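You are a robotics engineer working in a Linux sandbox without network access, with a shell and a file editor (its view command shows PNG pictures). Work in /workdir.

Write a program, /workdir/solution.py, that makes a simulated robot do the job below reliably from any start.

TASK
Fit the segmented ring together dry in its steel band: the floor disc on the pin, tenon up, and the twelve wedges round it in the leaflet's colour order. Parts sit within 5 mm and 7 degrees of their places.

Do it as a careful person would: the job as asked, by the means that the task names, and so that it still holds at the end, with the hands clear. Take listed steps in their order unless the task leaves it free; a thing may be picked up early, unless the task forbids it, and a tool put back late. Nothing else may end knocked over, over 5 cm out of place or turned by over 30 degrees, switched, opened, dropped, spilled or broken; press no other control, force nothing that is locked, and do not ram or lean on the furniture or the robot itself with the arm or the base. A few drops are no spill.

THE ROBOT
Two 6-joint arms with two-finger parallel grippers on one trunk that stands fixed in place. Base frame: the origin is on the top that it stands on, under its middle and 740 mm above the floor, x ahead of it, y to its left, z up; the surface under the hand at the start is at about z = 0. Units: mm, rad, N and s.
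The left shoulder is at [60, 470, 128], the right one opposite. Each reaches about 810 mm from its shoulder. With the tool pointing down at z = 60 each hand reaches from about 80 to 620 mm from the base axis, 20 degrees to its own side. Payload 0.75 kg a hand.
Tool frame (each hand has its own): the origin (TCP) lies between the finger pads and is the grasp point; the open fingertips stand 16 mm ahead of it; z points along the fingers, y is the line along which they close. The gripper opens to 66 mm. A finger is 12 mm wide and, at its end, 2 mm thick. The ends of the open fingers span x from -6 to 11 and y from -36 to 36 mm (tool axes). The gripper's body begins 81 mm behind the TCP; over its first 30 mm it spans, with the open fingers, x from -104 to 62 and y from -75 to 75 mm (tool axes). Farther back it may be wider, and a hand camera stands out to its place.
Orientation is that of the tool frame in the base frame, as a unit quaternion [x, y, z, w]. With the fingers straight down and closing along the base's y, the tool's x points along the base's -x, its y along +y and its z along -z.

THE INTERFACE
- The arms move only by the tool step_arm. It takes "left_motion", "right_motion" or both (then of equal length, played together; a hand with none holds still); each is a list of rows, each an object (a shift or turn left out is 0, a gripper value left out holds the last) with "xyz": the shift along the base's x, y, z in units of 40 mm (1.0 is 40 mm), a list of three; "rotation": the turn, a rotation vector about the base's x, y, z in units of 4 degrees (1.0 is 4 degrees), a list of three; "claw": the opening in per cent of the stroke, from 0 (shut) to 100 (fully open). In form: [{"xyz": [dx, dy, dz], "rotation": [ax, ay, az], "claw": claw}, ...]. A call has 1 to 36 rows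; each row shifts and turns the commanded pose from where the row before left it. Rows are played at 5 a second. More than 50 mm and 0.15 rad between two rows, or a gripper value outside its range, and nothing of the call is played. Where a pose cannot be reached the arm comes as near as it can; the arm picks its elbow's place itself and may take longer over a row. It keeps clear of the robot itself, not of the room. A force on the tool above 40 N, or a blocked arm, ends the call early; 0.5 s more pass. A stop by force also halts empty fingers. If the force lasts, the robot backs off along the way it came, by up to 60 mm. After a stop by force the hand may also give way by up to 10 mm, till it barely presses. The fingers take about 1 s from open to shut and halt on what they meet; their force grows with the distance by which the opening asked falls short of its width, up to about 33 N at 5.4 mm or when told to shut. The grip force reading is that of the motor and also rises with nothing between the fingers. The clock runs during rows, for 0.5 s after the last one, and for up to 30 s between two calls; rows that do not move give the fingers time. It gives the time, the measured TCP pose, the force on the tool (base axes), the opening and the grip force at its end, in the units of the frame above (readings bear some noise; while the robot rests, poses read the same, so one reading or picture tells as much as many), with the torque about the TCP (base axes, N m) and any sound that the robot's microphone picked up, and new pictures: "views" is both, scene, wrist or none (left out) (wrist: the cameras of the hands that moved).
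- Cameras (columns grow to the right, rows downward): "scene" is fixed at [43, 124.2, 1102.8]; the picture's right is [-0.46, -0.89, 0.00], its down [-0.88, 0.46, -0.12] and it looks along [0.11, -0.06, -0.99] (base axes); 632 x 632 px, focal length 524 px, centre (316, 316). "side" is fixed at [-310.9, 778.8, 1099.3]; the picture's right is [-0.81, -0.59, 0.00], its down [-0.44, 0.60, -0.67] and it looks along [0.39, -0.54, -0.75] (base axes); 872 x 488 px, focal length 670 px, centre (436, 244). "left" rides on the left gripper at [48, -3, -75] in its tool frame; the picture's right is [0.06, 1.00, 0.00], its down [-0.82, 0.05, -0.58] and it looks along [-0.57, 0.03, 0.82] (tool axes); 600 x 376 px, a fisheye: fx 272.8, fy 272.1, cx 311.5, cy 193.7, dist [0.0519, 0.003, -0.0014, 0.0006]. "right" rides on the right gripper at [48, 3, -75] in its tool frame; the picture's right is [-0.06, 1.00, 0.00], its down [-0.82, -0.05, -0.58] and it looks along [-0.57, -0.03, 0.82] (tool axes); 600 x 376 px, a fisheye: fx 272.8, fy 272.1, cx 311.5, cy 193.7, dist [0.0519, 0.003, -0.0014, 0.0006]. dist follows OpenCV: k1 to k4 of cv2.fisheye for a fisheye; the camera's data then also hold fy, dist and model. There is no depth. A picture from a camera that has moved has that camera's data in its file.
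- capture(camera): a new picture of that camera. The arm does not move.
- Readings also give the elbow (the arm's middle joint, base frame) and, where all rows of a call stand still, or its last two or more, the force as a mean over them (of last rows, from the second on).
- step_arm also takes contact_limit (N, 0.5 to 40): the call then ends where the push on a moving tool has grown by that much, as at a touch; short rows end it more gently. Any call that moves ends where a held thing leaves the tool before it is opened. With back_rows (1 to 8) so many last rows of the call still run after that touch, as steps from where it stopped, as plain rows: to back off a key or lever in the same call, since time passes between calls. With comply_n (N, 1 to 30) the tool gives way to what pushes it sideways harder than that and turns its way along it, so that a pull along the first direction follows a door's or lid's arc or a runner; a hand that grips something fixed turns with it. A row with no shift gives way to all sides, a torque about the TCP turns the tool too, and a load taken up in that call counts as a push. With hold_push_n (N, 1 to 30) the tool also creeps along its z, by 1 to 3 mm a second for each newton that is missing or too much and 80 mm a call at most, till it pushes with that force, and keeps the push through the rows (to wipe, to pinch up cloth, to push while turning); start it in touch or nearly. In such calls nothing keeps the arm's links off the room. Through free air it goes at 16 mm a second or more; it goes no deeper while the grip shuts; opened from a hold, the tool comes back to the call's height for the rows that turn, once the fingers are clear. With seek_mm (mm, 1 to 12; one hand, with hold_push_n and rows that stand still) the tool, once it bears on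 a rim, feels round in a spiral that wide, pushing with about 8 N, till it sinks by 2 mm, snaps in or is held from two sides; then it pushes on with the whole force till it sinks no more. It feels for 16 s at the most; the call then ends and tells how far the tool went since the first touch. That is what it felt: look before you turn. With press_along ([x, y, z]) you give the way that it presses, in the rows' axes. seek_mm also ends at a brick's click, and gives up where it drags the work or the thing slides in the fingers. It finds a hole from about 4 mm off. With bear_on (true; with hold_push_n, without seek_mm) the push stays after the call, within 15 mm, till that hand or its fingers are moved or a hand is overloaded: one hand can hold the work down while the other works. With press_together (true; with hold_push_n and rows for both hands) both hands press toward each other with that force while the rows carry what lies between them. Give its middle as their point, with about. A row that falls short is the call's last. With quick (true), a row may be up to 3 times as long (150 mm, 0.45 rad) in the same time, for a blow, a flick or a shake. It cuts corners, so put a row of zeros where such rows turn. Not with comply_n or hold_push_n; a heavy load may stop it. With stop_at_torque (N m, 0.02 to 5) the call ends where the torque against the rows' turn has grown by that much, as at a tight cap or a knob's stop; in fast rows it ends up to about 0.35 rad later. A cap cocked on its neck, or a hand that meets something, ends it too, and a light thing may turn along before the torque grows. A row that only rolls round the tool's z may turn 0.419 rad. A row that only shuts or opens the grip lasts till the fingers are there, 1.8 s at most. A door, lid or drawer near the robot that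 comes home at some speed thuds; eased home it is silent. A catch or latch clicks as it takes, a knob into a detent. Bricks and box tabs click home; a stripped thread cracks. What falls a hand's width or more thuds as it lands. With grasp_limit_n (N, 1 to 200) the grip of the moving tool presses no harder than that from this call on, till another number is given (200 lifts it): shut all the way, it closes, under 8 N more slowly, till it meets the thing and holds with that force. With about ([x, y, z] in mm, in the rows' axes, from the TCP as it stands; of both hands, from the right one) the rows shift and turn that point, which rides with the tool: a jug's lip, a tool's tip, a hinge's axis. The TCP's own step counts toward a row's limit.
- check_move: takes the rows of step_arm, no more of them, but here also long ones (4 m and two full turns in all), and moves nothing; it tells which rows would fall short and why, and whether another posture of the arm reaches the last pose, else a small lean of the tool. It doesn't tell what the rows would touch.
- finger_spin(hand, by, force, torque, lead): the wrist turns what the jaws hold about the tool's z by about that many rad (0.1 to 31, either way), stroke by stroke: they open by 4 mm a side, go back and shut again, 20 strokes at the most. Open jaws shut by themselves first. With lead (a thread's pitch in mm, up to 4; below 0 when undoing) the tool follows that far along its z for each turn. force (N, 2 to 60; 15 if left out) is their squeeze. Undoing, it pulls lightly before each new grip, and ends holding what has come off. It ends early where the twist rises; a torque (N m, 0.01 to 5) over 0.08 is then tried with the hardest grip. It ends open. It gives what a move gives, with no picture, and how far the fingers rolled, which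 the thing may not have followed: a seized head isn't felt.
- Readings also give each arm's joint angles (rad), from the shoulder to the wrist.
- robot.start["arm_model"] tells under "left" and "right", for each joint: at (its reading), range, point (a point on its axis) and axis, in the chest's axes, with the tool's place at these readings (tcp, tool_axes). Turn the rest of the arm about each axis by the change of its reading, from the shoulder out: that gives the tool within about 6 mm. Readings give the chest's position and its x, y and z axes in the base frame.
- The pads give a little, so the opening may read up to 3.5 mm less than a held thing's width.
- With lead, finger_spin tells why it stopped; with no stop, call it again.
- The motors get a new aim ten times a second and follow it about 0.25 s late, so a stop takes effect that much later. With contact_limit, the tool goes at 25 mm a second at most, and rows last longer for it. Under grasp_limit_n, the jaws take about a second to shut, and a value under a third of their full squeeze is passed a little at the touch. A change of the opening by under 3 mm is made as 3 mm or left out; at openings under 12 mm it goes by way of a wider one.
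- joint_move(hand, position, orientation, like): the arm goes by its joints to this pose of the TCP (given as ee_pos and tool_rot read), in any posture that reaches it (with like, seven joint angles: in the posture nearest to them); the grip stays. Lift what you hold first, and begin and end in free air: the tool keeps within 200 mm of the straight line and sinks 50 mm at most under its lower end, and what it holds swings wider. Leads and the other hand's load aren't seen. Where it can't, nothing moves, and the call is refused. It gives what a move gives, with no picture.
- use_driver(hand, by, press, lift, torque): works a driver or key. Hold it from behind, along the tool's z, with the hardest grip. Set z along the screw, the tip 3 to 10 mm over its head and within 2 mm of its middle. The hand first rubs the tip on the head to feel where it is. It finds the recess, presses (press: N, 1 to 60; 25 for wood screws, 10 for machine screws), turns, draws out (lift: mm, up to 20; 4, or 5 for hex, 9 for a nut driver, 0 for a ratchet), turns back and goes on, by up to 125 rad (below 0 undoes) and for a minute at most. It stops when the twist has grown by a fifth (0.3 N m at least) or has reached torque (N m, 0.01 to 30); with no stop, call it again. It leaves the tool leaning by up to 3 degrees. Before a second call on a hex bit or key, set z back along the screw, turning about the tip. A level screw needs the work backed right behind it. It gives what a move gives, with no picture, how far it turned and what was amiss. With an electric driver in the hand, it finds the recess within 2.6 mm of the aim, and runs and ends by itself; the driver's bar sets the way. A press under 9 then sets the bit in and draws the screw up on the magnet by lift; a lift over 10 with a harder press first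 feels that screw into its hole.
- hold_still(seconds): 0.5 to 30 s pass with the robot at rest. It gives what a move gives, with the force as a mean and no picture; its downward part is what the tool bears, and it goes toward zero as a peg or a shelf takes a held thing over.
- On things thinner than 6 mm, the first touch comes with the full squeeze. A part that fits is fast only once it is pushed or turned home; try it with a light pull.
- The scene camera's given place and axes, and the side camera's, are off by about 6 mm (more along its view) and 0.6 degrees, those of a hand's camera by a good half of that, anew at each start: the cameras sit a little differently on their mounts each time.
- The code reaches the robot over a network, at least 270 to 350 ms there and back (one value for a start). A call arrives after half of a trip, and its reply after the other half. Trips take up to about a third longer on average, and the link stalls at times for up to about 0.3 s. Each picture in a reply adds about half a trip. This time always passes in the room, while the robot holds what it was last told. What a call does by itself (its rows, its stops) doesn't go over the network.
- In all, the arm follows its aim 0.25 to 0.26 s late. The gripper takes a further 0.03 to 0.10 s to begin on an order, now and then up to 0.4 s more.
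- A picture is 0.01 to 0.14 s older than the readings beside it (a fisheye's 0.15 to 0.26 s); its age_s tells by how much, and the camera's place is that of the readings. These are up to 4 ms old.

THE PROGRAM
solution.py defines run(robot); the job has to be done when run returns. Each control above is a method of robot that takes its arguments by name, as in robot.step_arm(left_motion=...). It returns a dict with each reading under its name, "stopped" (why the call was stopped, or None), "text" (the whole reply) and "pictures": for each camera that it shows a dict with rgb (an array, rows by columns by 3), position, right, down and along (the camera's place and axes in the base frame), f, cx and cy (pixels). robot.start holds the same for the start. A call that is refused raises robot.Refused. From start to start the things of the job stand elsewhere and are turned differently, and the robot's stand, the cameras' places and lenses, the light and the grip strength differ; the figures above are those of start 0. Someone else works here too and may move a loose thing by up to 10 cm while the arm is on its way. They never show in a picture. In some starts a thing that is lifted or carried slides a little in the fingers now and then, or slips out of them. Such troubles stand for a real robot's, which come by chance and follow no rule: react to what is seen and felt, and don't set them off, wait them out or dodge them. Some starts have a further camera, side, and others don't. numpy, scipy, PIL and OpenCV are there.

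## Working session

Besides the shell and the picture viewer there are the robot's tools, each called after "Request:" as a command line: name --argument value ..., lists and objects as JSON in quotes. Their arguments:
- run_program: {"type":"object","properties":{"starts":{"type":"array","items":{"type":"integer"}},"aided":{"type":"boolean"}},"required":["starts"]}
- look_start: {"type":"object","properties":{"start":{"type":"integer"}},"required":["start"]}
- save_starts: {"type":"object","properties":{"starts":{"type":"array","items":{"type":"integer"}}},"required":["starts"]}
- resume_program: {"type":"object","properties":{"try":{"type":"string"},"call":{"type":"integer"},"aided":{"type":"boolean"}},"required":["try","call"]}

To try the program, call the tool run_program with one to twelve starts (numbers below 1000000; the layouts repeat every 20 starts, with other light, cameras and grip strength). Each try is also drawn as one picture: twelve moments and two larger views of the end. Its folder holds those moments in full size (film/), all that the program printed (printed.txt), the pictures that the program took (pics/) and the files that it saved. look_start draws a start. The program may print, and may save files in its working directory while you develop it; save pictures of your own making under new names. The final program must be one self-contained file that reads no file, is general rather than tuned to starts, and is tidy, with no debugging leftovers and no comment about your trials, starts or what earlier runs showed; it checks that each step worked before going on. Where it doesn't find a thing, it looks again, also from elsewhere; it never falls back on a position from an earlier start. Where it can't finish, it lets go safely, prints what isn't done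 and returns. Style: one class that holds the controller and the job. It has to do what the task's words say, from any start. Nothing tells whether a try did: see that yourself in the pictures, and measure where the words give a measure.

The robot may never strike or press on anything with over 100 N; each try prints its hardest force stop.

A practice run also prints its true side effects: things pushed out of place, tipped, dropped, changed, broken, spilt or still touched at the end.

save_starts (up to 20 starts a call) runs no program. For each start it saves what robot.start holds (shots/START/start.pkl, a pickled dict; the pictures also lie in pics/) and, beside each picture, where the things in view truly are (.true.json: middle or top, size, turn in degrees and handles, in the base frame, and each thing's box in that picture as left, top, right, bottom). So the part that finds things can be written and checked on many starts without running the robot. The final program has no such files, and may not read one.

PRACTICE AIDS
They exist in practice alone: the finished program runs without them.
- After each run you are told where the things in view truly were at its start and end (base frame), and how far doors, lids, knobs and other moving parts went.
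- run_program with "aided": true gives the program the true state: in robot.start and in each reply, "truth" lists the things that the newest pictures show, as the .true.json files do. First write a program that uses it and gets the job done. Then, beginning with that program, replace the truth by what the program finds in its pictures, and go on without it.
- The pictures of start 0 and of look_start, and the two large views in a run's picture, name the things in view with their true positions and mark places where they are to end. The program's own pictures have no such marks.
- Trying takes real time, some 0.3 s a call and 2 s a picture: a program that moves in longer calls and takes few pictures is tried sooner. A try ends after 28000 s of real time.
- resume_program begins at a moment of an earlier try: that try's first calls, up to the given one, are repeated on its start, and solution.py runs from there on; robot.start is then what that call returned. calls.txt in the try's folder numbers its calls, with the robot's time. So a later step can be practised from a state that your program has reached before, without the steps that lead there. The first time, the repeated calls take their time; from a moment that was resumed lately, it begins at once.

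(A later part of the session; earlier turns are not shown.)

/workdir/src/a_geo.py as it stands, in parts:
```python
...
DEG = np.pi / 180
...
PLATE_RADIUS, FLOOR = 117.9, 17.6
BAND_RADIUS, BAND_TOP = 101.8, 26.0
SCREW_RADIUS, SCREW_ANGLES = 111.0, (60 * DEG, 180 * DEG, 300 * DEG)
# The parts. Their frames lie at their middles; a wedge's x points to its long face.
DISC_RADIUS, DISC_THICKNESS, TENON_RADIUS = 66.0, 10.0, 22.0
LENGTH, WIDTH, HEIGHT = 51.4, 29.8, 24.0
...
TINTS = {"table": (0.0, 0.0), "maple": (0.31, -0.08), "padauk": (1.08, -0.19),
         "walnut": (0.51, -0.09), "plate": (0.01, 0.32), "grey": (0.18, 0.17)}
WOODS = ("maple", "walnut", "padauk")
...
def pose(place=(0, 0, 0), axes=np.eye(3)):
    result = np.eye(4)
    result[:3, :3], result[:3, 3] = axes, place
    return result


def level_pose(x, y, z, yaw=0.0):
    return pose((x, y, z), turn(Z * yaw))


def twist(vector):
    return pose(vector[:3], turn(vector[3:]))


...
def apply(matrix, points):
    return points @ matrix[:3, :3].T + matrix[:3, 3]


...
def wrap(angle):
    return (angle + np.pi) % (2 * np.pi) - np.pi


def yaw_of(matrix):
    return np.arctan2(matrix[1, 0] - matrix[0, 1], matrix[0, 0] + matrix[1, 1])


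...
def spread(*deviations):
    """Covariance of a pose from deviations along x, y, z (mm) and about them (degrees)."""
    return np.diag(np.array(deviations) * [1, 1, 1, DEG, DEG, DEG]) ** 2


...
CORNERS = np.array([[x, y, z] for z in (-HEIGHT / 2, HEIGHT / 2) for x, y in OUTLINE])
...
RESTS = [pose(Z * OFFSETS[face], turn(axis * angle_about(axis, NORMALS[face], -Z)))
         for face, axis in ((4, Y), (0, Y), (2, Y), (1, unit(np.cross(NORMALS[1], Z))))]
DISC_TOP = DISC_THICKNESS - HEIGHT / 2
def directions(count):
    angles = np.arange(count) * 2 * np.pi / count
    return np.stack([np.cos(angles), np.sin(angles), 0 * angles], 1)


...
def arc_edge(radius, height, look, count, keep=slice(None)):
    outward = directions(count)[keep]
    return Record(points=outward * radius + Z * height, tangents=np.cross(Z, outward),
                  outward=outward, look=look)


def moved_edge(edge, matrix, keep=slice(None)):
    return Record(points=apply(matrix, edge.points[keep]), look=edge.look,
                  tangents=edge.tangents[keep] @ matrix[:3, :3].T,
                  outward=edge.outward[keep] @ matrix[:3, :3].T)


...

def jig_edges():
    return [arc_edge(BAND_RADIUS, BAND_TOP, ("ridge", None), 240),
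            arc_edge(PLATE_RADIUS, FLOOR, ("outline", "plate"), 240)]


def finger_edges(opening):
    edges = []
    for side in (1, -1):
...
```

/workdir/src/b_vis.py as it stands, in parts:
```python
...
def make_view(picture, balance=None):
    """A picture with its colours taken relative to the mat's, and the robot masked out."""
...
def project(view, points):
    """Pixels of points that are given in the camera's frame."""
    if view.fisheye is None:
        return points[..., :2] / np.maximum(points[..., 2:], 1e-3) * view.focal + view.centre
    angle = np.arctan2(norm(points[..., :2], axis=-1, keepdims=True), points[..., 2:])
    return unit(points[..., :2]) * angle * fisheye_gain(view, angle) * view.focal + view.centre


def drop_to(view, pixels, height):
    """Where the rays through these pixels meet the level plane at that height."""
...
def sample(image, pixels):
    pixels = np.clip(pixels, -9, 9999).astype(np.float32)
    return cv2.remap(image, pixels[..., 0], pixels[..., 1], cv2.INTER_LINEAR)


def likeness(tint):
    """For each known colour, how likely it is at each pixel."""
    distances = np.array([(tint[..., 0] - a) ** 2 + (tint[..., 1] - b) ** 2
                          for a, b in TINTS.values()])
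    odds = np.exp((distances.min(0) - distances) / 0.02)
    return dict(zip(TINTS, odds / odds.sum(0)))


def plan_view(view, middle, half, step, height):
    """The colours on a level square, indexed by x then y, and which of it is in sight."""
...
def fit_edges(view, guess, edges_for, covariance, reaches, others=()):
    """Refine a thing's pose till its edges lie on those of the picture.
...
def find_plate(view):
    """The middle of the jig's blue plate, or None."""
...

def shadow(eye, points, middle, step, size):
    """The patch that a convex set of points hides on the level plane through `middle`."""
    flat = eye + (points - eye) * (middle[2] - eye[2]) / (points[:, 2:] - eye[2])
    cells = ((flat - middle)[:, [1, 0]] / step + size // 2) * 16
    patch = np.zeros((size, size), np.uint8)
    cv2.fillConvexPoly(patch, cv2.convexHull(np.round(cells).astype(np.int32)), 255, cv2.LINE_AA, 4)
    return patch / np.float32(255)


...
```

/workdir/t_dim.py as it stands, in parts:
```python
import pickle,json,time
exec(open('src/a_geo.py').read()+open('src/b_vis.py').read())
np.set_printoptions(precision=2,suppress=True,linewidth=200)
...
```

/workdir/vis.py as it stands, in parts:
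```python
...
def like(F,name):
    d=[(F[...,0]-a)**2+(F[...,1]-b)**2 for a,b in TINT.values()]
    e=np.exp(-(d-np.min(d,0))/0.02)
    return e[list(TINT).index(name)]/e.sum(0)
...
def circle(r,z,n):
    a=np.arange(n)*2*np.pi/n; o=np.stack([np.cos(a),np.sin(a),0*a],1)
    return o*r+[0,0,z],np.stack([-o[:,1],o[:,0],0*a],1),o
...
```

View /workdir/tmp/a.png

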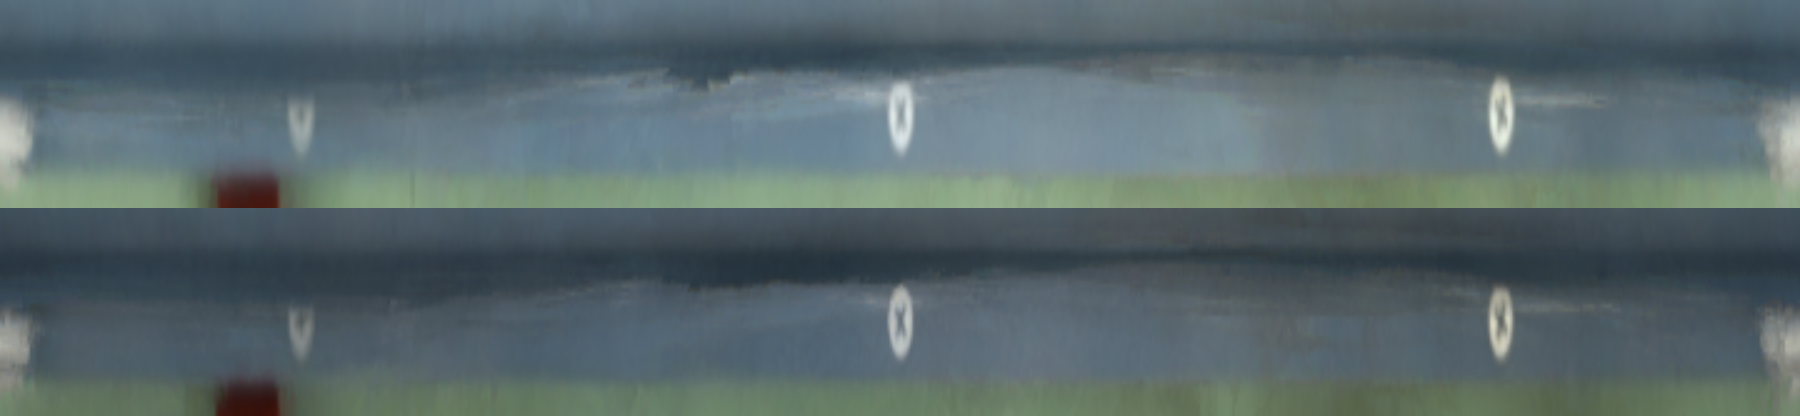

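```bash
cd /workdir && python3 - <<'EOF'
a=open('src/a_geo.py').read()
a=a.replace("SCREW_RADIUS, SCREW_ANGLES = 111.0, (60 * DEG, 180 * DEG, 300 * DEG)","SCREW_CIRCLE, SCREW_RADIUS, SCREW_ANGLES = 110.5, 4.3, np.array([60, 180, 300]) * DEG")
a=a.replace("66.0, 10.0, 22.0","66.0, 8.0, 22.0")
a=a.replace('''def jig_edges():
    return [arc_edge(BAND_RADIUS, BAND_TOP, ("ridge", None), 240),
            arc_edge(PLATE_RADIUS, FLOOR, ("outline", "plate"), 240)]
''','''def jig_edges():
    flanks = np.abs(directions(24)[:, 1]) > 0.8
    screw = arc_edge(SCREW_RADIUS, FLOOR, ("outline", "grey"), 24, flanks)
    return [arc_edge(BAND_RADIUS, BAND_TOP, ("ridge", None), 240),
            arc_edge(PLATE_RADIUS, FLOOR, ("outline", "plate"), 240),
            *(moved_edge(screw, round_jig(angle, SCREW_CIRCLE, 0)) for angle in SCREW_ANGLES)]
''')
a=a.replace('''def twist(vector):''','''def round_jig(angle, radius, height):
    return level_pose(radius * np.cos(angle), radius * np.sin(angle), height, angle)


def twist(vector):''',1)
open('src/a_geo.py','w').write(a)
b=open('src/b_vis.py').read()
i=b.index('def shadow(')
b=b[:i]+'''def find_clamp(view, middle):
    """The direction of the band's clamp from the plate's middle, by it and the three screws."""
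    count = 720
    points = directions(count) * SCREW_CIRCLE + [middle[0], middle[1], FLOOR]
    red = sample(view.rgb, project(view, apply(inv(view.pose), points))[None])[0, :, 0]
    shine = np.clip(red - np.median(red), 0, None)
    shine = sum(np.roll(shine, shift) for shift in range(-3, 4))
    screws = sum(np.roll(shine, -round(angle * count / (2 * np.pi))) for angle in SCREW_ANGLES)
    options = (screws.argmax() + np.arange(3) * count // 3) % count
    return wrap(options[shine[options].argmax()] * 2 * np.pi / count)


def find_backdrop(view, jig):
    """For each y, the x at which the leaflet or the wall begins to rise from the table."""
    plan = plan_view(view, (jig[0, 3] + PLATE_RADIUS + 700, 0), 700, 5, 0)
    pale = (plan.like["grey"] > 0.5) & (plan.tint[..., 2] > -0.5) & plan.seen
    pale = cv2.morphologyEx(pale.astype(np.uint8), cv2.MORPH_CLOSE, np.ones((5, 5), np.uint8))
    pale = cv2.morphologyEx(pale, cv2.MORPH_OPEN, np.ones((3, 15), np.uint8))
    pale[-1] = 1
    front, across = plan.points[pale.argmax(0), 0, 0], plan.points[0, :, 1]
    return Record(across=across, front=front, wall=np.percentile(front[np.abs(across) < 500], 75))


def cover(tint, colour):
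    """How much of each pixel a wood covers, where its edge blurs into the mat or the plate."""
    share = tint[..., 0] / TINTS[colour][0]
    return np.clip(np.minimum(share, 3.6 - 2 * share), 0, 1) * np.clip(2 - tint[..., 1] / 0.08, 0, 1)


def shadow(eye, points, middle, step, size):
    """The patch that a convex set of points hides on the level plane through `middle`."""
    flat = eye + (points - eye) * (middle[2] - eye[2]) / (points[:, 2:] - eye[2])
    cells = ((flat - middle)[:, [1, 0]] / step + size / 2) * 4 - 0.5
    patch = np.zeros((4 * size, 4 * size), np.float32)
    cv2.fillConvexPoly(patch, cv2.convexHull(np.round(cells).astype(np.int32)), 1)
    return cv2.resize(patch, (size, size), interpolation=cv2.INTER_AREA)


def match_shape(view, kind, middle, ground, rest, slack):
    """The best pose of a part near `middle` by its patch of colour, with a score up to 1."""
    disc = kind == "disc"
    step, half = (2.5, 95) if disc else (1.25, 50)
    middle = np.array([middle[0], middle[1], ground + HEIGHT / 2])
    plan = plan_view(view, middle, half + step * np.ceil(slack / step), step, middle[2])
    wood = np.where(plan.seen, cover(plan.tint, "walnut" if disc else kind), 0.45)
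    size = int(round(2 * half / step)) + 1
    points = CORNERS
    if disc:
        points = np.vstack([directions(32) * DISC_RADIUS + Z * z for z in (-HEIGHT / 2, DISC_TOP)])
    best = Record(score=-1.0)
    for yaw in [0] if disc else np.arange(0, 360, 6) * DEG:
        placed = level_pose(middle[0], middle[1], ground, yaw) @ RESTS[rest]
        inside = shadow(view.pose[:3, 3], apply(placed, points), middle, step, size)
        round_it = cv2.dilate(inside, cv2.getStructuringElement(cv2.MORPH_ELLIPSE, (11, 11))) - inside
        kernel = inside / inside.sum() - round_it / round_it.sum()
        scores = cv2.matchTemplate(wood.astype(np.float32), kernel, cv2.TM_CCORR)
        row, column = np.unravel_index(scores.argmax(), scores.shape)
        if scores[row, column] > best.score:
            window = np.s_[row:row + size, column:column + size]
            placed[:2, 3] += plan.points[window][size // 2, size // 2, :2] - middle[:2]
            best = Record(score=scores[row, column], pose=placed, window=window, inside=inside,
                          round_it=round_it)
    seen = plan.seen[best.window]
    bare = (plan.like["table"] + plan.like["plate"])[best.window]
    best.seen = np.average(seen, weights=best.inside)
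    best.bare = np.average(bare, weights=best.round_it * seen + 1e-9)
    return best


def colour_blobs(view, colour, height):
    """The middles and areas, on a level plane, of the picture's patches of one wood."""
    mask = ((likeness(view.tint)[colour] > 0.5) & (view.dark == 0)).astype(np.uint8)
    mask = cv2.morphologyEx(mask, cv2.MORPH_OPEN, np.ones((4, 4), np.uint8))
    for contour in cv2.findContours(mask, cv2.RETR_LIST, cv2.CHAIN_APPROX_NONE)[0]:
        outline = drop_to(view, contour[:, 0].astype(float), height)[:, :2]
        moments = cv2.moments(outline.astype(np.float32))
        if moments["m00"] > 250:
            yield np.array([moments["m10"], moments["m01"]]) / moments["m00"], moments["m00"]

'''
open('src/b_vis.py','w').write(b)
EOF
cat > t_scene.py <<'EOF'
import pickle,json,time
exec(open('src/a_geo.py').read()+open('src/b_vis.py').read())
np.set_printoptions(precision=1,suppress=True,linewidth=200)
plates={}; ims=[]
for i in range(20):
    s=pickle.load(open(f'shots/{i}/start.pkl','rb')); t0=time.time()
    v=make_view(s['pictures']['scene']); c=find_plate(v)
    f=fit_edges(v,level_pose(*c,0),lambda e:jig_edges()[:2],spread(8,8,12,.5,.5,.01),(5,3,2))
    jig=level_pose(*f.pose[:2,3],0); v.pose=jig@inv(f.pose)@v.pose
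    yaw=find_clamp(v,jig[:2,3]); bd=find_backdrop(v,jig)
    ALL=json.load(open(f'shots/{i}/pics/000_scene.true.json'))['things']
    T=[t for t in ALL if 'wedge' in t['name'] or 'disc' in t['name']]
    out=[];fp=[]; D=[]
    for col in WOODS:
        for m,a in colour_blobs(v,col,12):
            if not(-30<m[0]<720 and abs(m[1])<600) or a>20000: continue
            kind='disc' if col=='walnut' and a>6000 else col
            b=match_shape(v,kind,m,0,0,12)
            d=[norm(b.pose[:2,3]-t['centre'][:2]) for t in T]; k=int(np.argmin(d))
            if d[k]<36 and col in T[k]['name']:
                ye=wrap(yaw_of(b.pose)-(T[k]['yaw']+90)*DEG)/DEG
                if b.seen>0.9 and ((abs(ye)>15 and kind!='disc') or b.score<0.6): fp.append(('BAD',kind,int(ye),round(float(b.score),2)))
                if b.seen>0.9: out.append((b.score,b.bare,d[k],a if kind!='disc' else 1200)); D.append(b.pose[:2,3]-T[k]['centre'][:2])
            elif b.score>0.45 and b.bare>0.3: fp.append((kind,m.astype(int),int(a),round(float(b.score),2),round(float(b.bare),2),round(float(b.seen),2)))
    out=np.array(out); sh=np.median(D,0); plates[i]=(jig[:2,3]-sh,yaw)
    print(i,'yaw',round(yaw/DEG,1),len(out),'score',np.round(np.percentile(out[:,0],[0,50])*100),'bare',np.round(out[:,1].min()*100),'area',np.round([out[:,3].min(),out[:,3].max()]),'d',np.round(norm(D-sh,axis=1).max()),'wall',round(bd.wall),round(bd.front.min()),fp)
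    im=v.rgb[:,:,::-1].astype(np.uint8).copy()
    for p in project(v,apply(inv(v.pose),np.c_[bd.front,bd.across,0*bd.front])): cv2.circle(im,tuple(np.round(p).astype(int)),1,(255,0,255),-1)
    ims.append(cv2.resize(im[:400],None,fx=.6,fy=.6,interpolation=cv2.INTER_AREA))
pickle.dump(plates,open('tmp/plates.pkl','wb'))
cv2.imwrite('tmp/a.png',np.vstack([np.hstack(ims[i:i+5]) for i in range(0,20,5)]))
EOF
python3 t_scene.py
```

```text
0 yaw -0.5 9 score [37. 69.] bare 50.0 area [ 859. 2764.] d 8.0 wall 703 433 [('BAD', 'maple', 3, 0.46), ('BAD', 'maple', -3, 0.38), ('BAD', 'maple', -2, 0.45), ('BAD', 'maple', 4, 0.37)]
1 yaw 0.0 12 score [64. 73.] bare 56.0 area [1140. 1945.] d 3.0 wall 727 527 []
2 yaw -0.5 11 score [44. 74.] bare 50.0 area [1197. 2853.] d 4.0 wall 752 477 [('BAD', 'maple', 4, 0.51), ('BAD', 'maple', 4, 0.44), ('maple', array([287, 493]), 1724, 0.46, 0.7, 0.79)]
3 yaw -0.5 9 score [31. 63.] bare 49.0 area [ 467. 1731.] d 13.0 wall 715 440 [('BAD', 'maple', 1, 0.59), ('BAD', 'maple', 2, 0.59), ('BAD', 'maple', -5, 0.31), ('maple', array([ 663, -526]), 440, 0.48, 0.55, 1.0), ('BAD', 'padauk', 108, 0.42)]
4 yaw 173.5 11 score [62. 69.] bare 52.0 area [ 873. 1940.] d 2.0 wall 751 476 [('maple', array([287, 573]), 1745, 0.59, 0.53, 1.0)]
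5 yaw 0.0 13 score [50. 73.] bare 58.0 area [1142. 1945.] d 2.0 wall 721 521 [('BAD', 'maple', 0, 0.5), ('maple', array([ 676, -561]), 634, 0.47, 0.58, 1.0)]
6 yaw -120.5 11 score [23. 68.] bare 49.0 area [ 286. 1647.] d 11.0 wall 687 417 [('BAD', 'maple', 94, 0.23), ('BAD', 'maple', 0, 0.56), ('BAD', 'maple', 0, 0.54), ('BAD', 'walnut', 3, 0.38)]
7 yaw 0.5 12 score [58. 68.] bare 44.0 area [ 908. 1739.] d 3.0 wall 747 542 [('BAD', 'walnut', 4, 0.58)]
8 yaw 0.5 8 score [22. 72.] bare 23.0 area [ 922. 4713.] d 22.0 wall 703 493 [('maple', array([233, 570]), 1888, 0.53, 0.69, 0.91), ('BAD', 'maple', 132, 0.22)]
9 yaw 0.5 8 score [37. 73.] bare 51.0 area [1081. 3135.] d 5.0 wall 748 548 [('maple', array([300, 470]), 1242, 0.53, 0.37, 0.79), ('maple', array([391, 451]), 2026, 0.54, 0.63, 0.95), ('maple', array([495, 438]), 1576, 0.55, 0.79, 0.85), ('BAD', 'maple', 0, 0.37), ('walnut', array([513, 257]), 2070, 0.47, 0.42, 1.0)]
10 yaw 0.5 11 score [39. 68.] bare 53.0 area [ 937. 1905.] d 9.0 wall 706 436 [('maple', array([242, 494]), 2575, 0.48, 0.5, 1.0), ('maple', array([460, 498]), 1854, 0.56, 0.32, 0.91), ('BAD', 'maple', 4, 0.39), ('maple', array([ 672, -586]), 562, 0.53, 0.57, 1.0)]
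11 yaw 0.0 10 score [64. 70.] bare 56.0 area [1031. 1746.] d 5.0 wall 703 503 [('maple', array([362, 503]), 2325, 0.46, 0.58, 0.88)]
12 yaw -0.5 12 score [53. 68.] bare 57.0 area [1013. 1887.] d 4.0 wall 759 489 [('BAD', 'maple', 178, 0.53)]
13 yaw 0.5 10 score [56. 71.] bare 54.0 area [1000. 1792.] d 2.0 wall 712 507 [('BAD', 'maple', -1, 0.58), ('BAD', 'maple', -2, 0.56)]
14 yaw 1.0 12 score [55. 73.] bare 49.0 area [1028. 1684.] d 6.0 wall 657 442 [('BAD', 'maple', -2, 0.59), ('BAD', 'maple', 4, 0.55), ('maple', array([300, 581]), 2432, 0.63, 0.47, 1.0)]
15 yaw -119.5 10 score [42. 72.] bare 55.0 area [1108. 1849.] d 3.0 wall 737 542 [('BAD', 'maple', 3, 0.42)]
16 yaw -0.5 12 score [62. 69.] bare 47.0 area [1061. 2079.] d 3.0 wall 728 383 [('maple', array([415, 565]), 2357, 0.58, 0.5, 1.0)]
17 yaw 0.0 11 score [50. 70.] bare 50.0 area [ 865. 1843.] d 9.0 wall 755 485 [('BAD', 'maple', -2, 0.5), ('BAD', 'disc', -180, 0.58)]
18 yaw 0.5 13 score [61. 65.] bare 48.0 area [ 802. 1696.] d 3.0 wall 711 511 []
19 yaw -0.5 12 score [57. 62.] bare 30.0 area [ 726. 1790.] d 3.0 wall 740 470 [('BAD', 'maple', -4, 0.6), ('BAD', 'maple', 4, 0.58), ('BAD', 'maple', 4, 0.59), ('maple', array([ 261, -520]), 2367, 0.46, 0.47, 1.0), ('BAD', 'maple', -1, 0.57), ('maple', array([ 428, -520]), 659, 0.46, 0.47, 1.0), ('BAD', 'maple', -8, 0.57), ('maple', array([ 614, -521]), 2022, 0.46, 0.5, 1.0)]
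```

View /workdir/tmp/a.png

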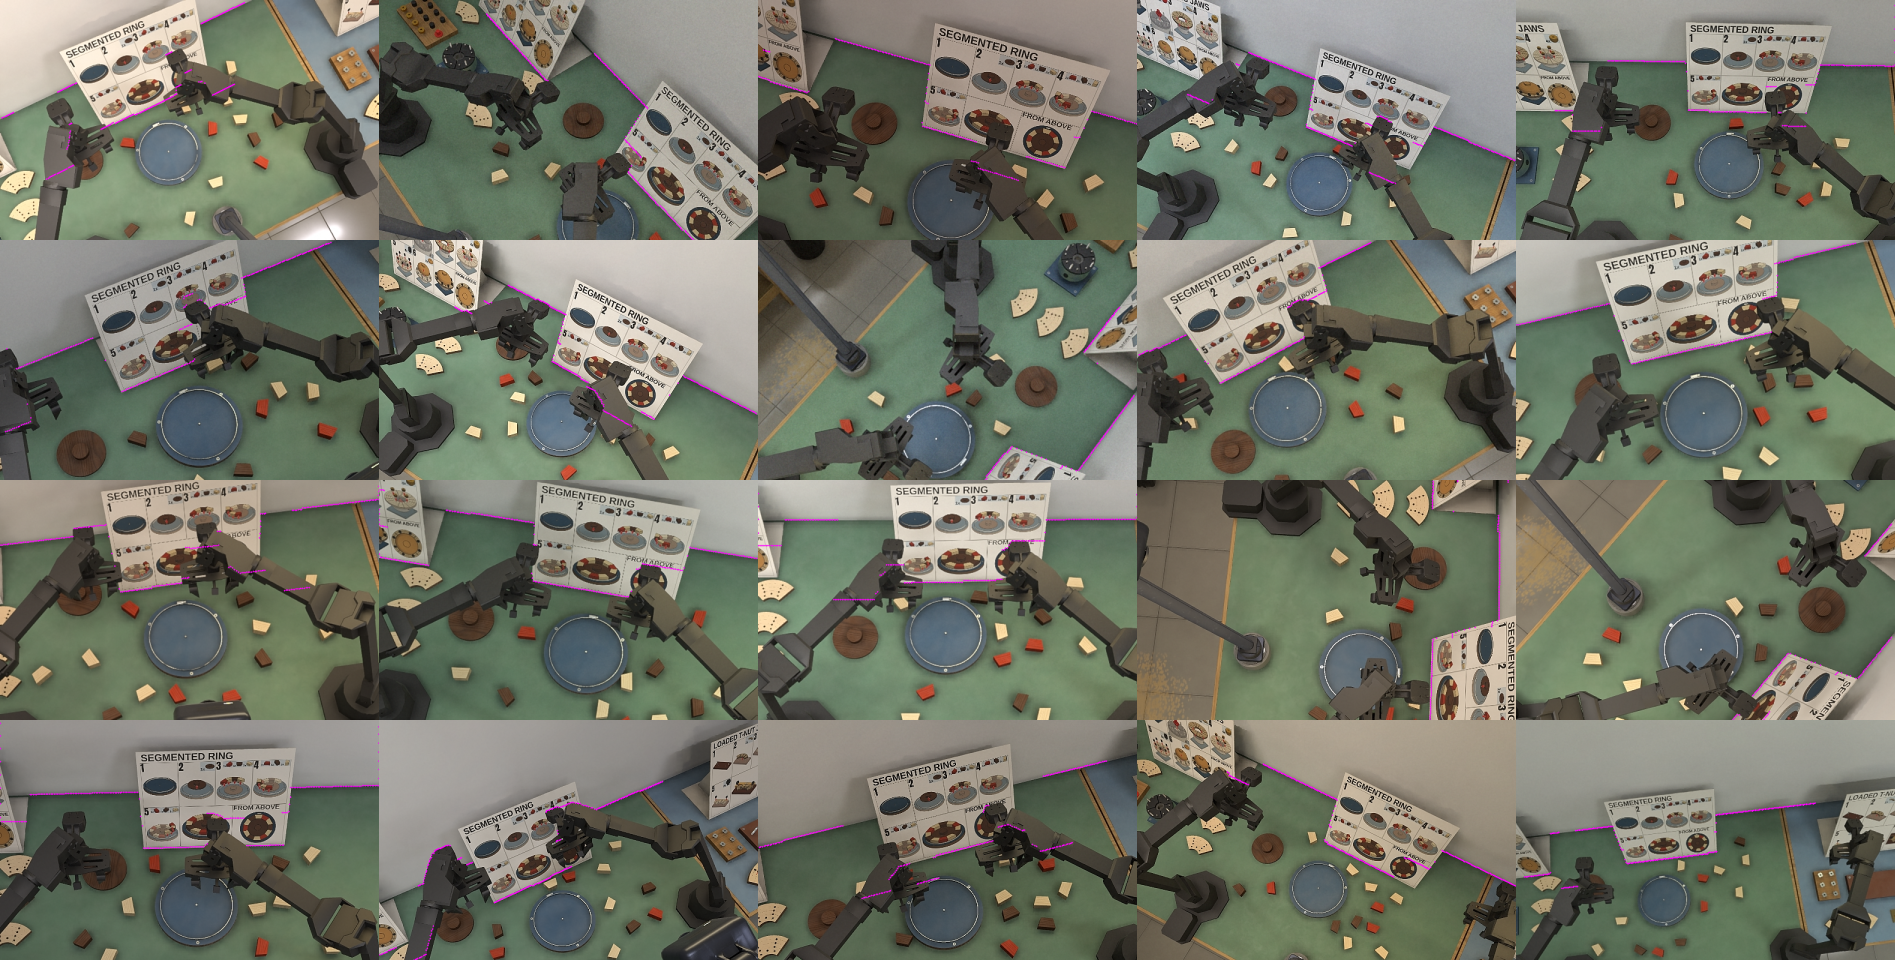

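```bash
cd /workdir && cat > t_col.py <<'EOF'
import pickle,json,time
exec(open('src/a_geo.py').read()+open('src/b_vis.py').read())
np.set_printoptions(precision=2,suppress=True,linewidth=200)
for i in (0,2,3,5,6,13,15,19):
  s=pickle.load(open(f'shots/{i}/start.pkl','rb'))
  for cam in ('scene','left','right'):
    v=make_view(s['pictures'][cam]); out=[]
    for t in json.load(open(f'shots/{i}/pics/000_{cam}.true.json'))['things']:
        if 'maple' in t['name']:
            l,u,r,b=t['box']; p=v.rgb[u:b,l:r].reshape(-1,3); q=v.tint[u:b,l:r].reshape(-1,3)
            if len(p)<100: continue
            k=np.argsort(p[:,0]+p[:,1])[-len(p)//5:]
            out.append((np.median(p[k],0).astype(int),np.median(q[k],0)))
    if out:
        out.sort(key=lambda o:o[1][0]); print(i,cam,v.balance,*out[0],*out[-1])
EOF
python3 t_col.py
```

```text
0 scene [-0.14 -0.23  5.06] [255 243 190] [ 0.19 -0.02  0.44] [240 203 147] [ 0.3  -0.08  0.26]
0 left [-0.18 -0.2   5.2 ] [243 248 200] [ 0.17 -0.01  0.33] [241 221 161] [ 0.26 -0.1   0.23]Traceback (most recent call last):
  File "/workdir/t_col.py", line 10, in <module>
    l,u,r,b=t['box']; p=v.rgb[u:b,l:r].reshape(-1,3); q=v.tint[u:b,l:r].reshape(-1,3)
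            ~^^^^^^^
KeyError: 'box'
```

```bash
cd /workdir && sed -i "s/if 'maple' in t\['name'\]:/if 'maple' in t['name'] and 'box' in t:/" t_col.py && python3 t_col.py
```

```text
0 scene [-0.14 -0.23  5.06] [255 243 190] [ 0.19 -0.02  0.44] [240 203 147] [ 0.3  -0.08  0.26]
0 left [-0.18 -0.2   5.2 ] [243 248 200] [ 0.17 -0.01  0.33] [241 221 161] [ 0.26 -0.1   0.23]
0 right [-0.14 -0.26  5.1 ] [242 241 196] [0.15 0.06 0.41] [238 219 163] [ 0.22 -0.03  0.32]
2 scene [-0.12 -0.23  4.62] [189 160 124] [ 0.27 -0.02  0.46] [191 158 116] [ 0.31 -0.06  0.45]
2 left [-0.17 -0.19  5.01] [245 224 177] [ 0.25 -0.03  0.43] [245 220 166] [ 0.27 -0.08  0.41]
2 right [-0.13 -0.25  4.98] [221 208 193] [0.18 0.18 0.39] [238 206 154] [ 0.27 -0.03  0.38]
3 scene [-0.2  -0.15  4.94] [247 234 195] [ 0.25 -0.03  0.46] [230 209 168] [ 0.29 -0.06  0.36]
3 left [-0.18 -0.13  5.12] [227 222 220] [0.2  0.12 0.32] [236 213 165] [ 0.27 -0.11  0.27]
3 right [-0.13 -0.19  5.09] [244 233 230] [0.17 0.17 0.39] [240 215 169] [ 0.24 -0.04  0.31]
5 scene [-0.2  -0.17  4.74] [211 192 153] [ 0.29 -0.05  0.53] [162 141 104] [ 0.32 -0.11  0.23]
5 left [-0.2  -0.17  4.87] [168 169 165] [0.19 0.15 0.3 ] [189 164 119] [ 0.34 -0.13  0.26]
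5 right [-0.15 -0.24  5.04] [243 231 216] [0.2  0.18 0.43] [231 196 142] [ 0.31 -0.07  0.27]
6 scene [-0.17 -0.2   5.01] [255 247 199] [ 0.21 -0.01  0.48] [250 221 167] [ 0.28 -0.06  0.39]
6 left [-0.13 -0.16  5.1 ] [136 157 136] [-0.01  0.02  0.  ] [255 226 175] [ 0.24 -0.08  0.35]
6 right [-0.16 -0.2   5.1 ] [243 244 216] [0.16 0.08 0.43] [250 233 184] [ 0.23 -0.03  0.37]
13 scene [-0.13 -0.26  4.89] [255 226 165] [ 0.25 -0.05  0.52] [215 184 137] [ 0.29 -0.03  0.33]
13 left [-0.17 -0.22  4.96] [244 217 160] [ 0.28 -0.07  0.45] [229 201 148] [ 0.3  -0.06  0.37]
13 right [-0.13 -0.27  5.07] [255 244 184] [ 0.18 -0.    0.45] [244 215 157] [ 0.25 -0.03  0.32]
15 scene [-0.17 -0.2   4.72] [194 174 137] [ 0.29 -0.03  0.44] [204 177 135] [ 0.31 -0.06  0.46]
15 left [-0.17 -0.15  5.03] [205 202 202] [0.18 0.15 0.32] [242 230 189] [ 0.22 -0.04  0.43]
15 right [-0.08 -0.23  5.08] [160 163 120] [ 0.05 -0.06  0.07] [255 244 181] [ 0.13 -0.06  0.45]
19 scene [-0.2  -0.24  4.73] [195 179 138] [ 0.28 -0.03  0.44] [189 172 127] [ 0.3  -0.06  0.42]
19 left [-0.18 -0.25  4.99] [202 198 180] [0.2  0.16 0.34] [243 217 156] [ 0.29 -0.07  0.42]
19 right [-0.17 -0.28  5.02] [106 123  91] [ 0.02 -0.01 -0.14] [230 201 144] [ 0.3  -0.04  0.32]
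```

```bash
cd /workdir && cat > t_grip.py <<'EOF'
import pickle,json,time
exec(open('src/a_geo.py').read()+open('src/b_vis.py').read())
ims=[]
box=np.array([[x,y,z] for x in (-104,62) for y in (-75,75) for z in (-81,-111)],float)
for i in range(20):
  s=pickle.load(open(f'shots/{i}/start.pkl','rb'))
  if 'side' not in s['pictures']: continue
  v=make_view(s['pictures']['side']); print(i,v.pose[:3,3].round())
  for h in ('left','right'):
    T=pose(s[h+'_ee_pos'],Rotation.from_quat(s[h+'_tool_rot']).as_matrix())
    P=lambda p:project(v,apply(inv(v.pose)@T,np.array(p,float)))
    c=P([0,0,-90]).astype(int)
    im=cv2.copyMakeBorder((255*(v.rgb/255)**.6).astype(np.uint8)[:,:,::-1],200,200,200,200,cv2.BORDER_CONSTANT)[c[1]+200-100:c[1]+200+100,c[0]+200-100:c[0]+200+100]
    im=cv2.resize(im,None,fx=2.2,fy=2.2,interpolation=cv2.INTER_CUBIC)
    Q=lambda p:tuple(((P(p)-c+100)*2.2).astype(int))
    for a in range(8):
        for b in range(a):
            if (box[a]!=box[b]).sum()==1: cv2.line(im,Q(box[a]),Q(box[b]),(255,0,255),1)
    cv2.circle(im,Q([48,0,-75]),3,(0,255,255),-1); cv2.circle(im,Q([0,0,0]),3,(0,0,255),-1)
    ims.append(im)
ims=ims[:12]
cv2.imwrite('tmp/a.png',np.vstack([np.hstack(ims[i:i+4]) for i in range(0,12,4)]))
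EOF
python3 t_grip.py
```

```text
0 [-311.  779. 1099.]
1 [-44. 266. 907.]
2 [-174. -687. 1130.]
3 [-314. -980. 1310.]
4 [ -407. -1647.  1402.]
5 [  67. -656.  690.]
6 [ 533. -650.  647.]
7 [ 162. -773.  614.]
8 [ 396. -941.  888.]
9 [  79. -636.  841.]
10 [-378. -941. 1488.]
11 [ -300. -1104.  1352.]
12 [-98. 671. 811.]
13 [-118.  496.  870.]
14 [-556.  826.  655.]
15 [-243. -821. 1102.]
16 [-266. -570.  762.]
17 [  453. -1375.  1034.]
18 [-287.  592.  679.]
19 [-208. -561.  983.]
```

View /workdir/tmp/a.png

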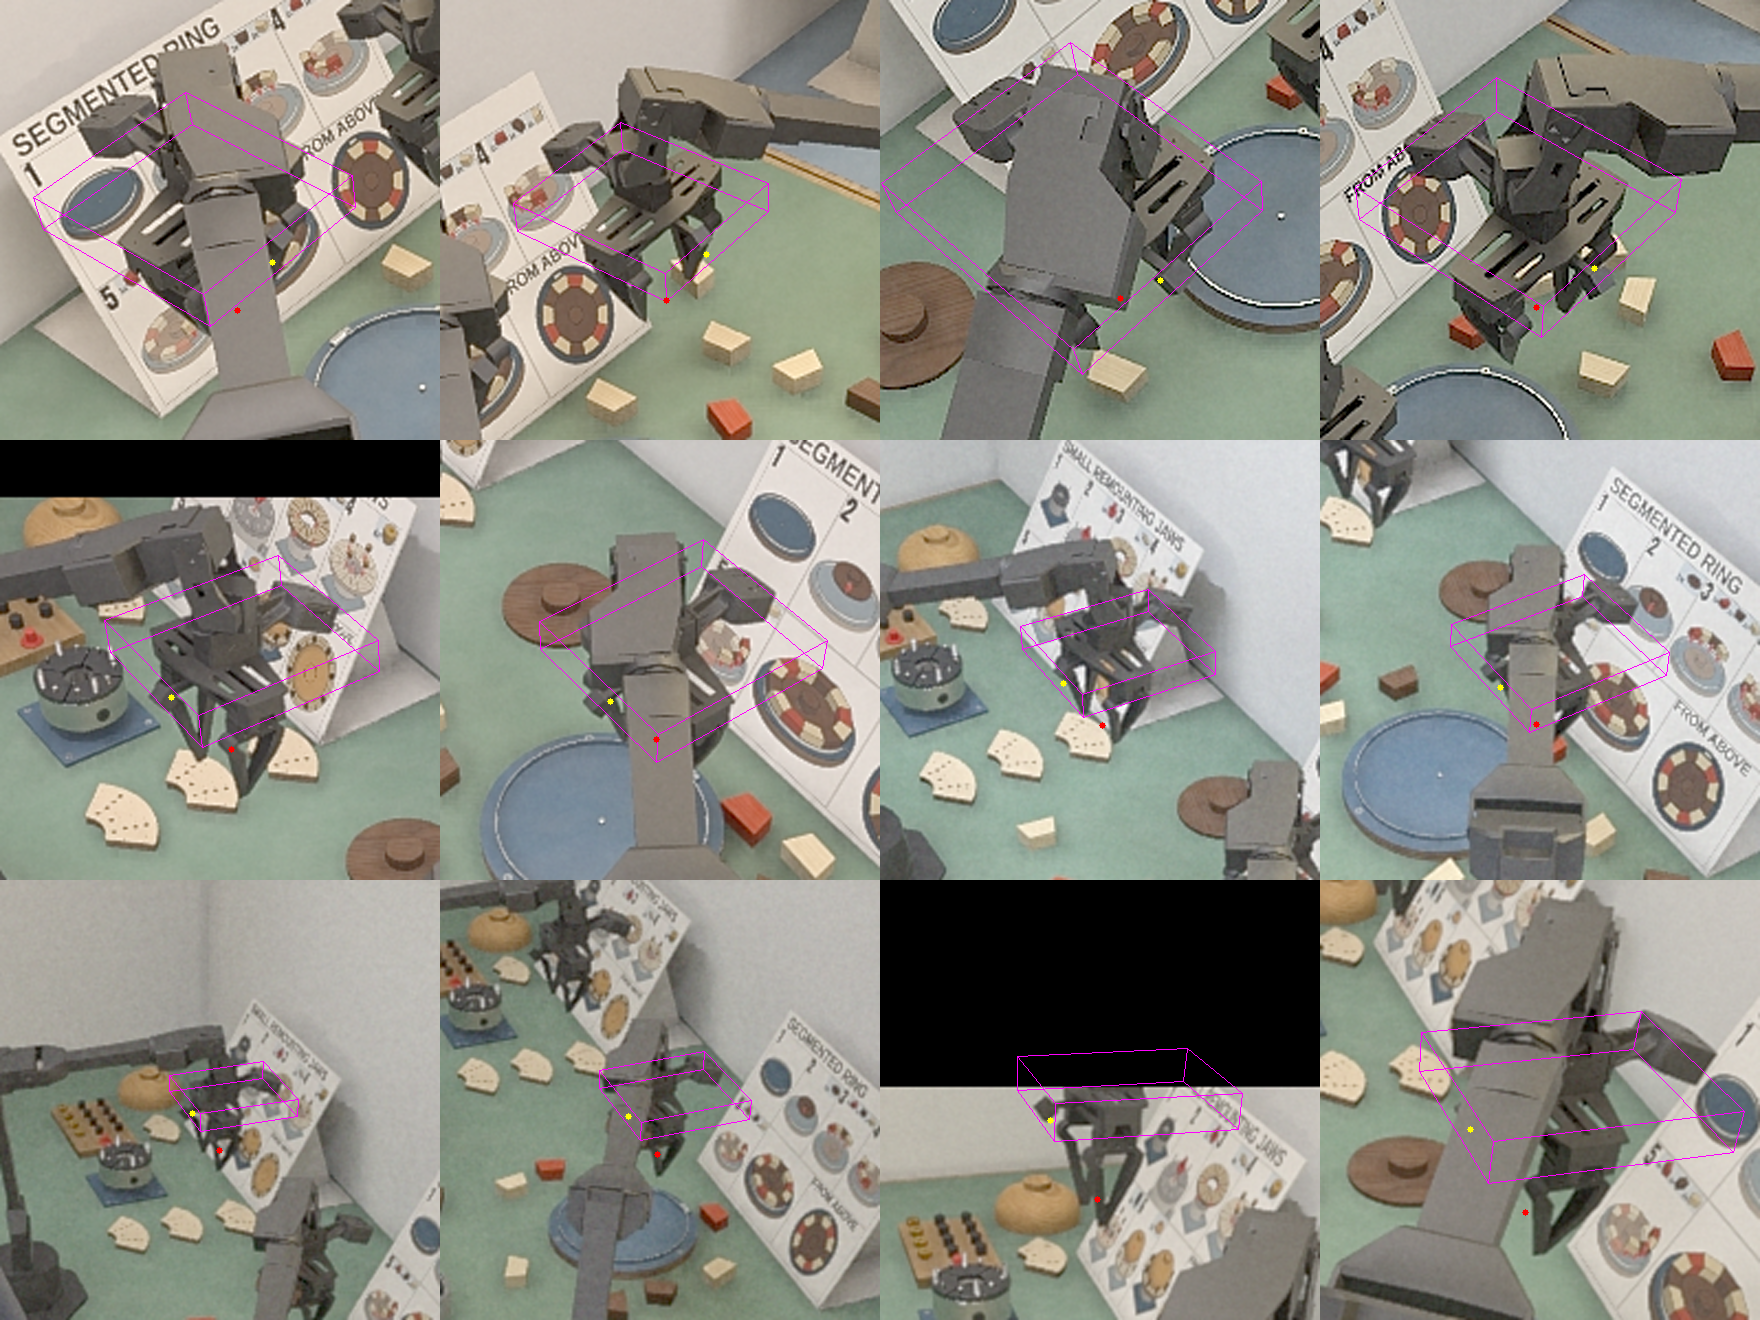

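```bash
cd /workdir && grep -rh -i "reach\|short" runs/00*/printed.txt | sort | uniq -c | sort -rn | head -8 | cut -c1-420; head -8 runs/005_start0/calls.txt | cut -c1-200; ls runs/005_start0; df -h /workdir | tail -1
```

```text
      1 {'stopped': None, 'text': 'every row is in reach', 'every row is in reach': '', 'truth': [{'name': 'walnut floor disc', 'centre': [416.0, 352.0, 12.0], 'size': [132.0, 132.0, 24.0], 'yaw': -89.0, 'tilt': 0, 'foot_top_z': [0.0, 24.0]}, {'name': 'maple wedge', 'centre': [389.0, -200.0, 12.0], 'size': [52.0, 30.0, 24.0], 'yaw': -177.0, 'tilt': 0, 'foot_top_z': [0.0, 24.0]}, {'name': 'padauk wedge', 'centre': [12
      1 {'stopped': <class 'NoneType'>, 'text': <class 'str'>, 'clock': <class 'float'>, 'left_ee_pos': <class 'list'>, 'left_tool_rot': <class 'list'>, 'left_contact_force': <class 'list'>, 'left_ft_torque': <class 'list'>, 'left_opening': <class 'float'>, 'left_gripper_force': <class 'float'>, 'left_joint angles': <class 'list'>, 'left_elbow': <class 'list'>, 'right_ee_pos': <class 'list'>, 'right_tool_rot': <class
      1 right hand out of reach, approached as far as the arm can: row 2 (row 2: the arm is stretched; short by 11.0 mm and 0.0 rad)
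      1 left cal [242.56  68.    69.39 110.    -4.92 -10.49] [14.44 10.2   3.11] 66.0  SHORT
      1 left cal [242.56  68.    69.39 110.    -4.92 -10.49] [13.34  9.2   3.21] 66.0  SHORT
1 3.5 s step_arm
2 6.8 s step_arm
3 9.4 s step_arm
4 12.0 s step_arm
5 14.6 s step_arm
6 17.5 s step_arm
7 20.1 s step_arm
8 22.9 s step_arm
calls.txt
film
film.png
log.pkl
pics
printed.txt
solution.py
/dev/vda        252G  1.7G   80G   3% /
```

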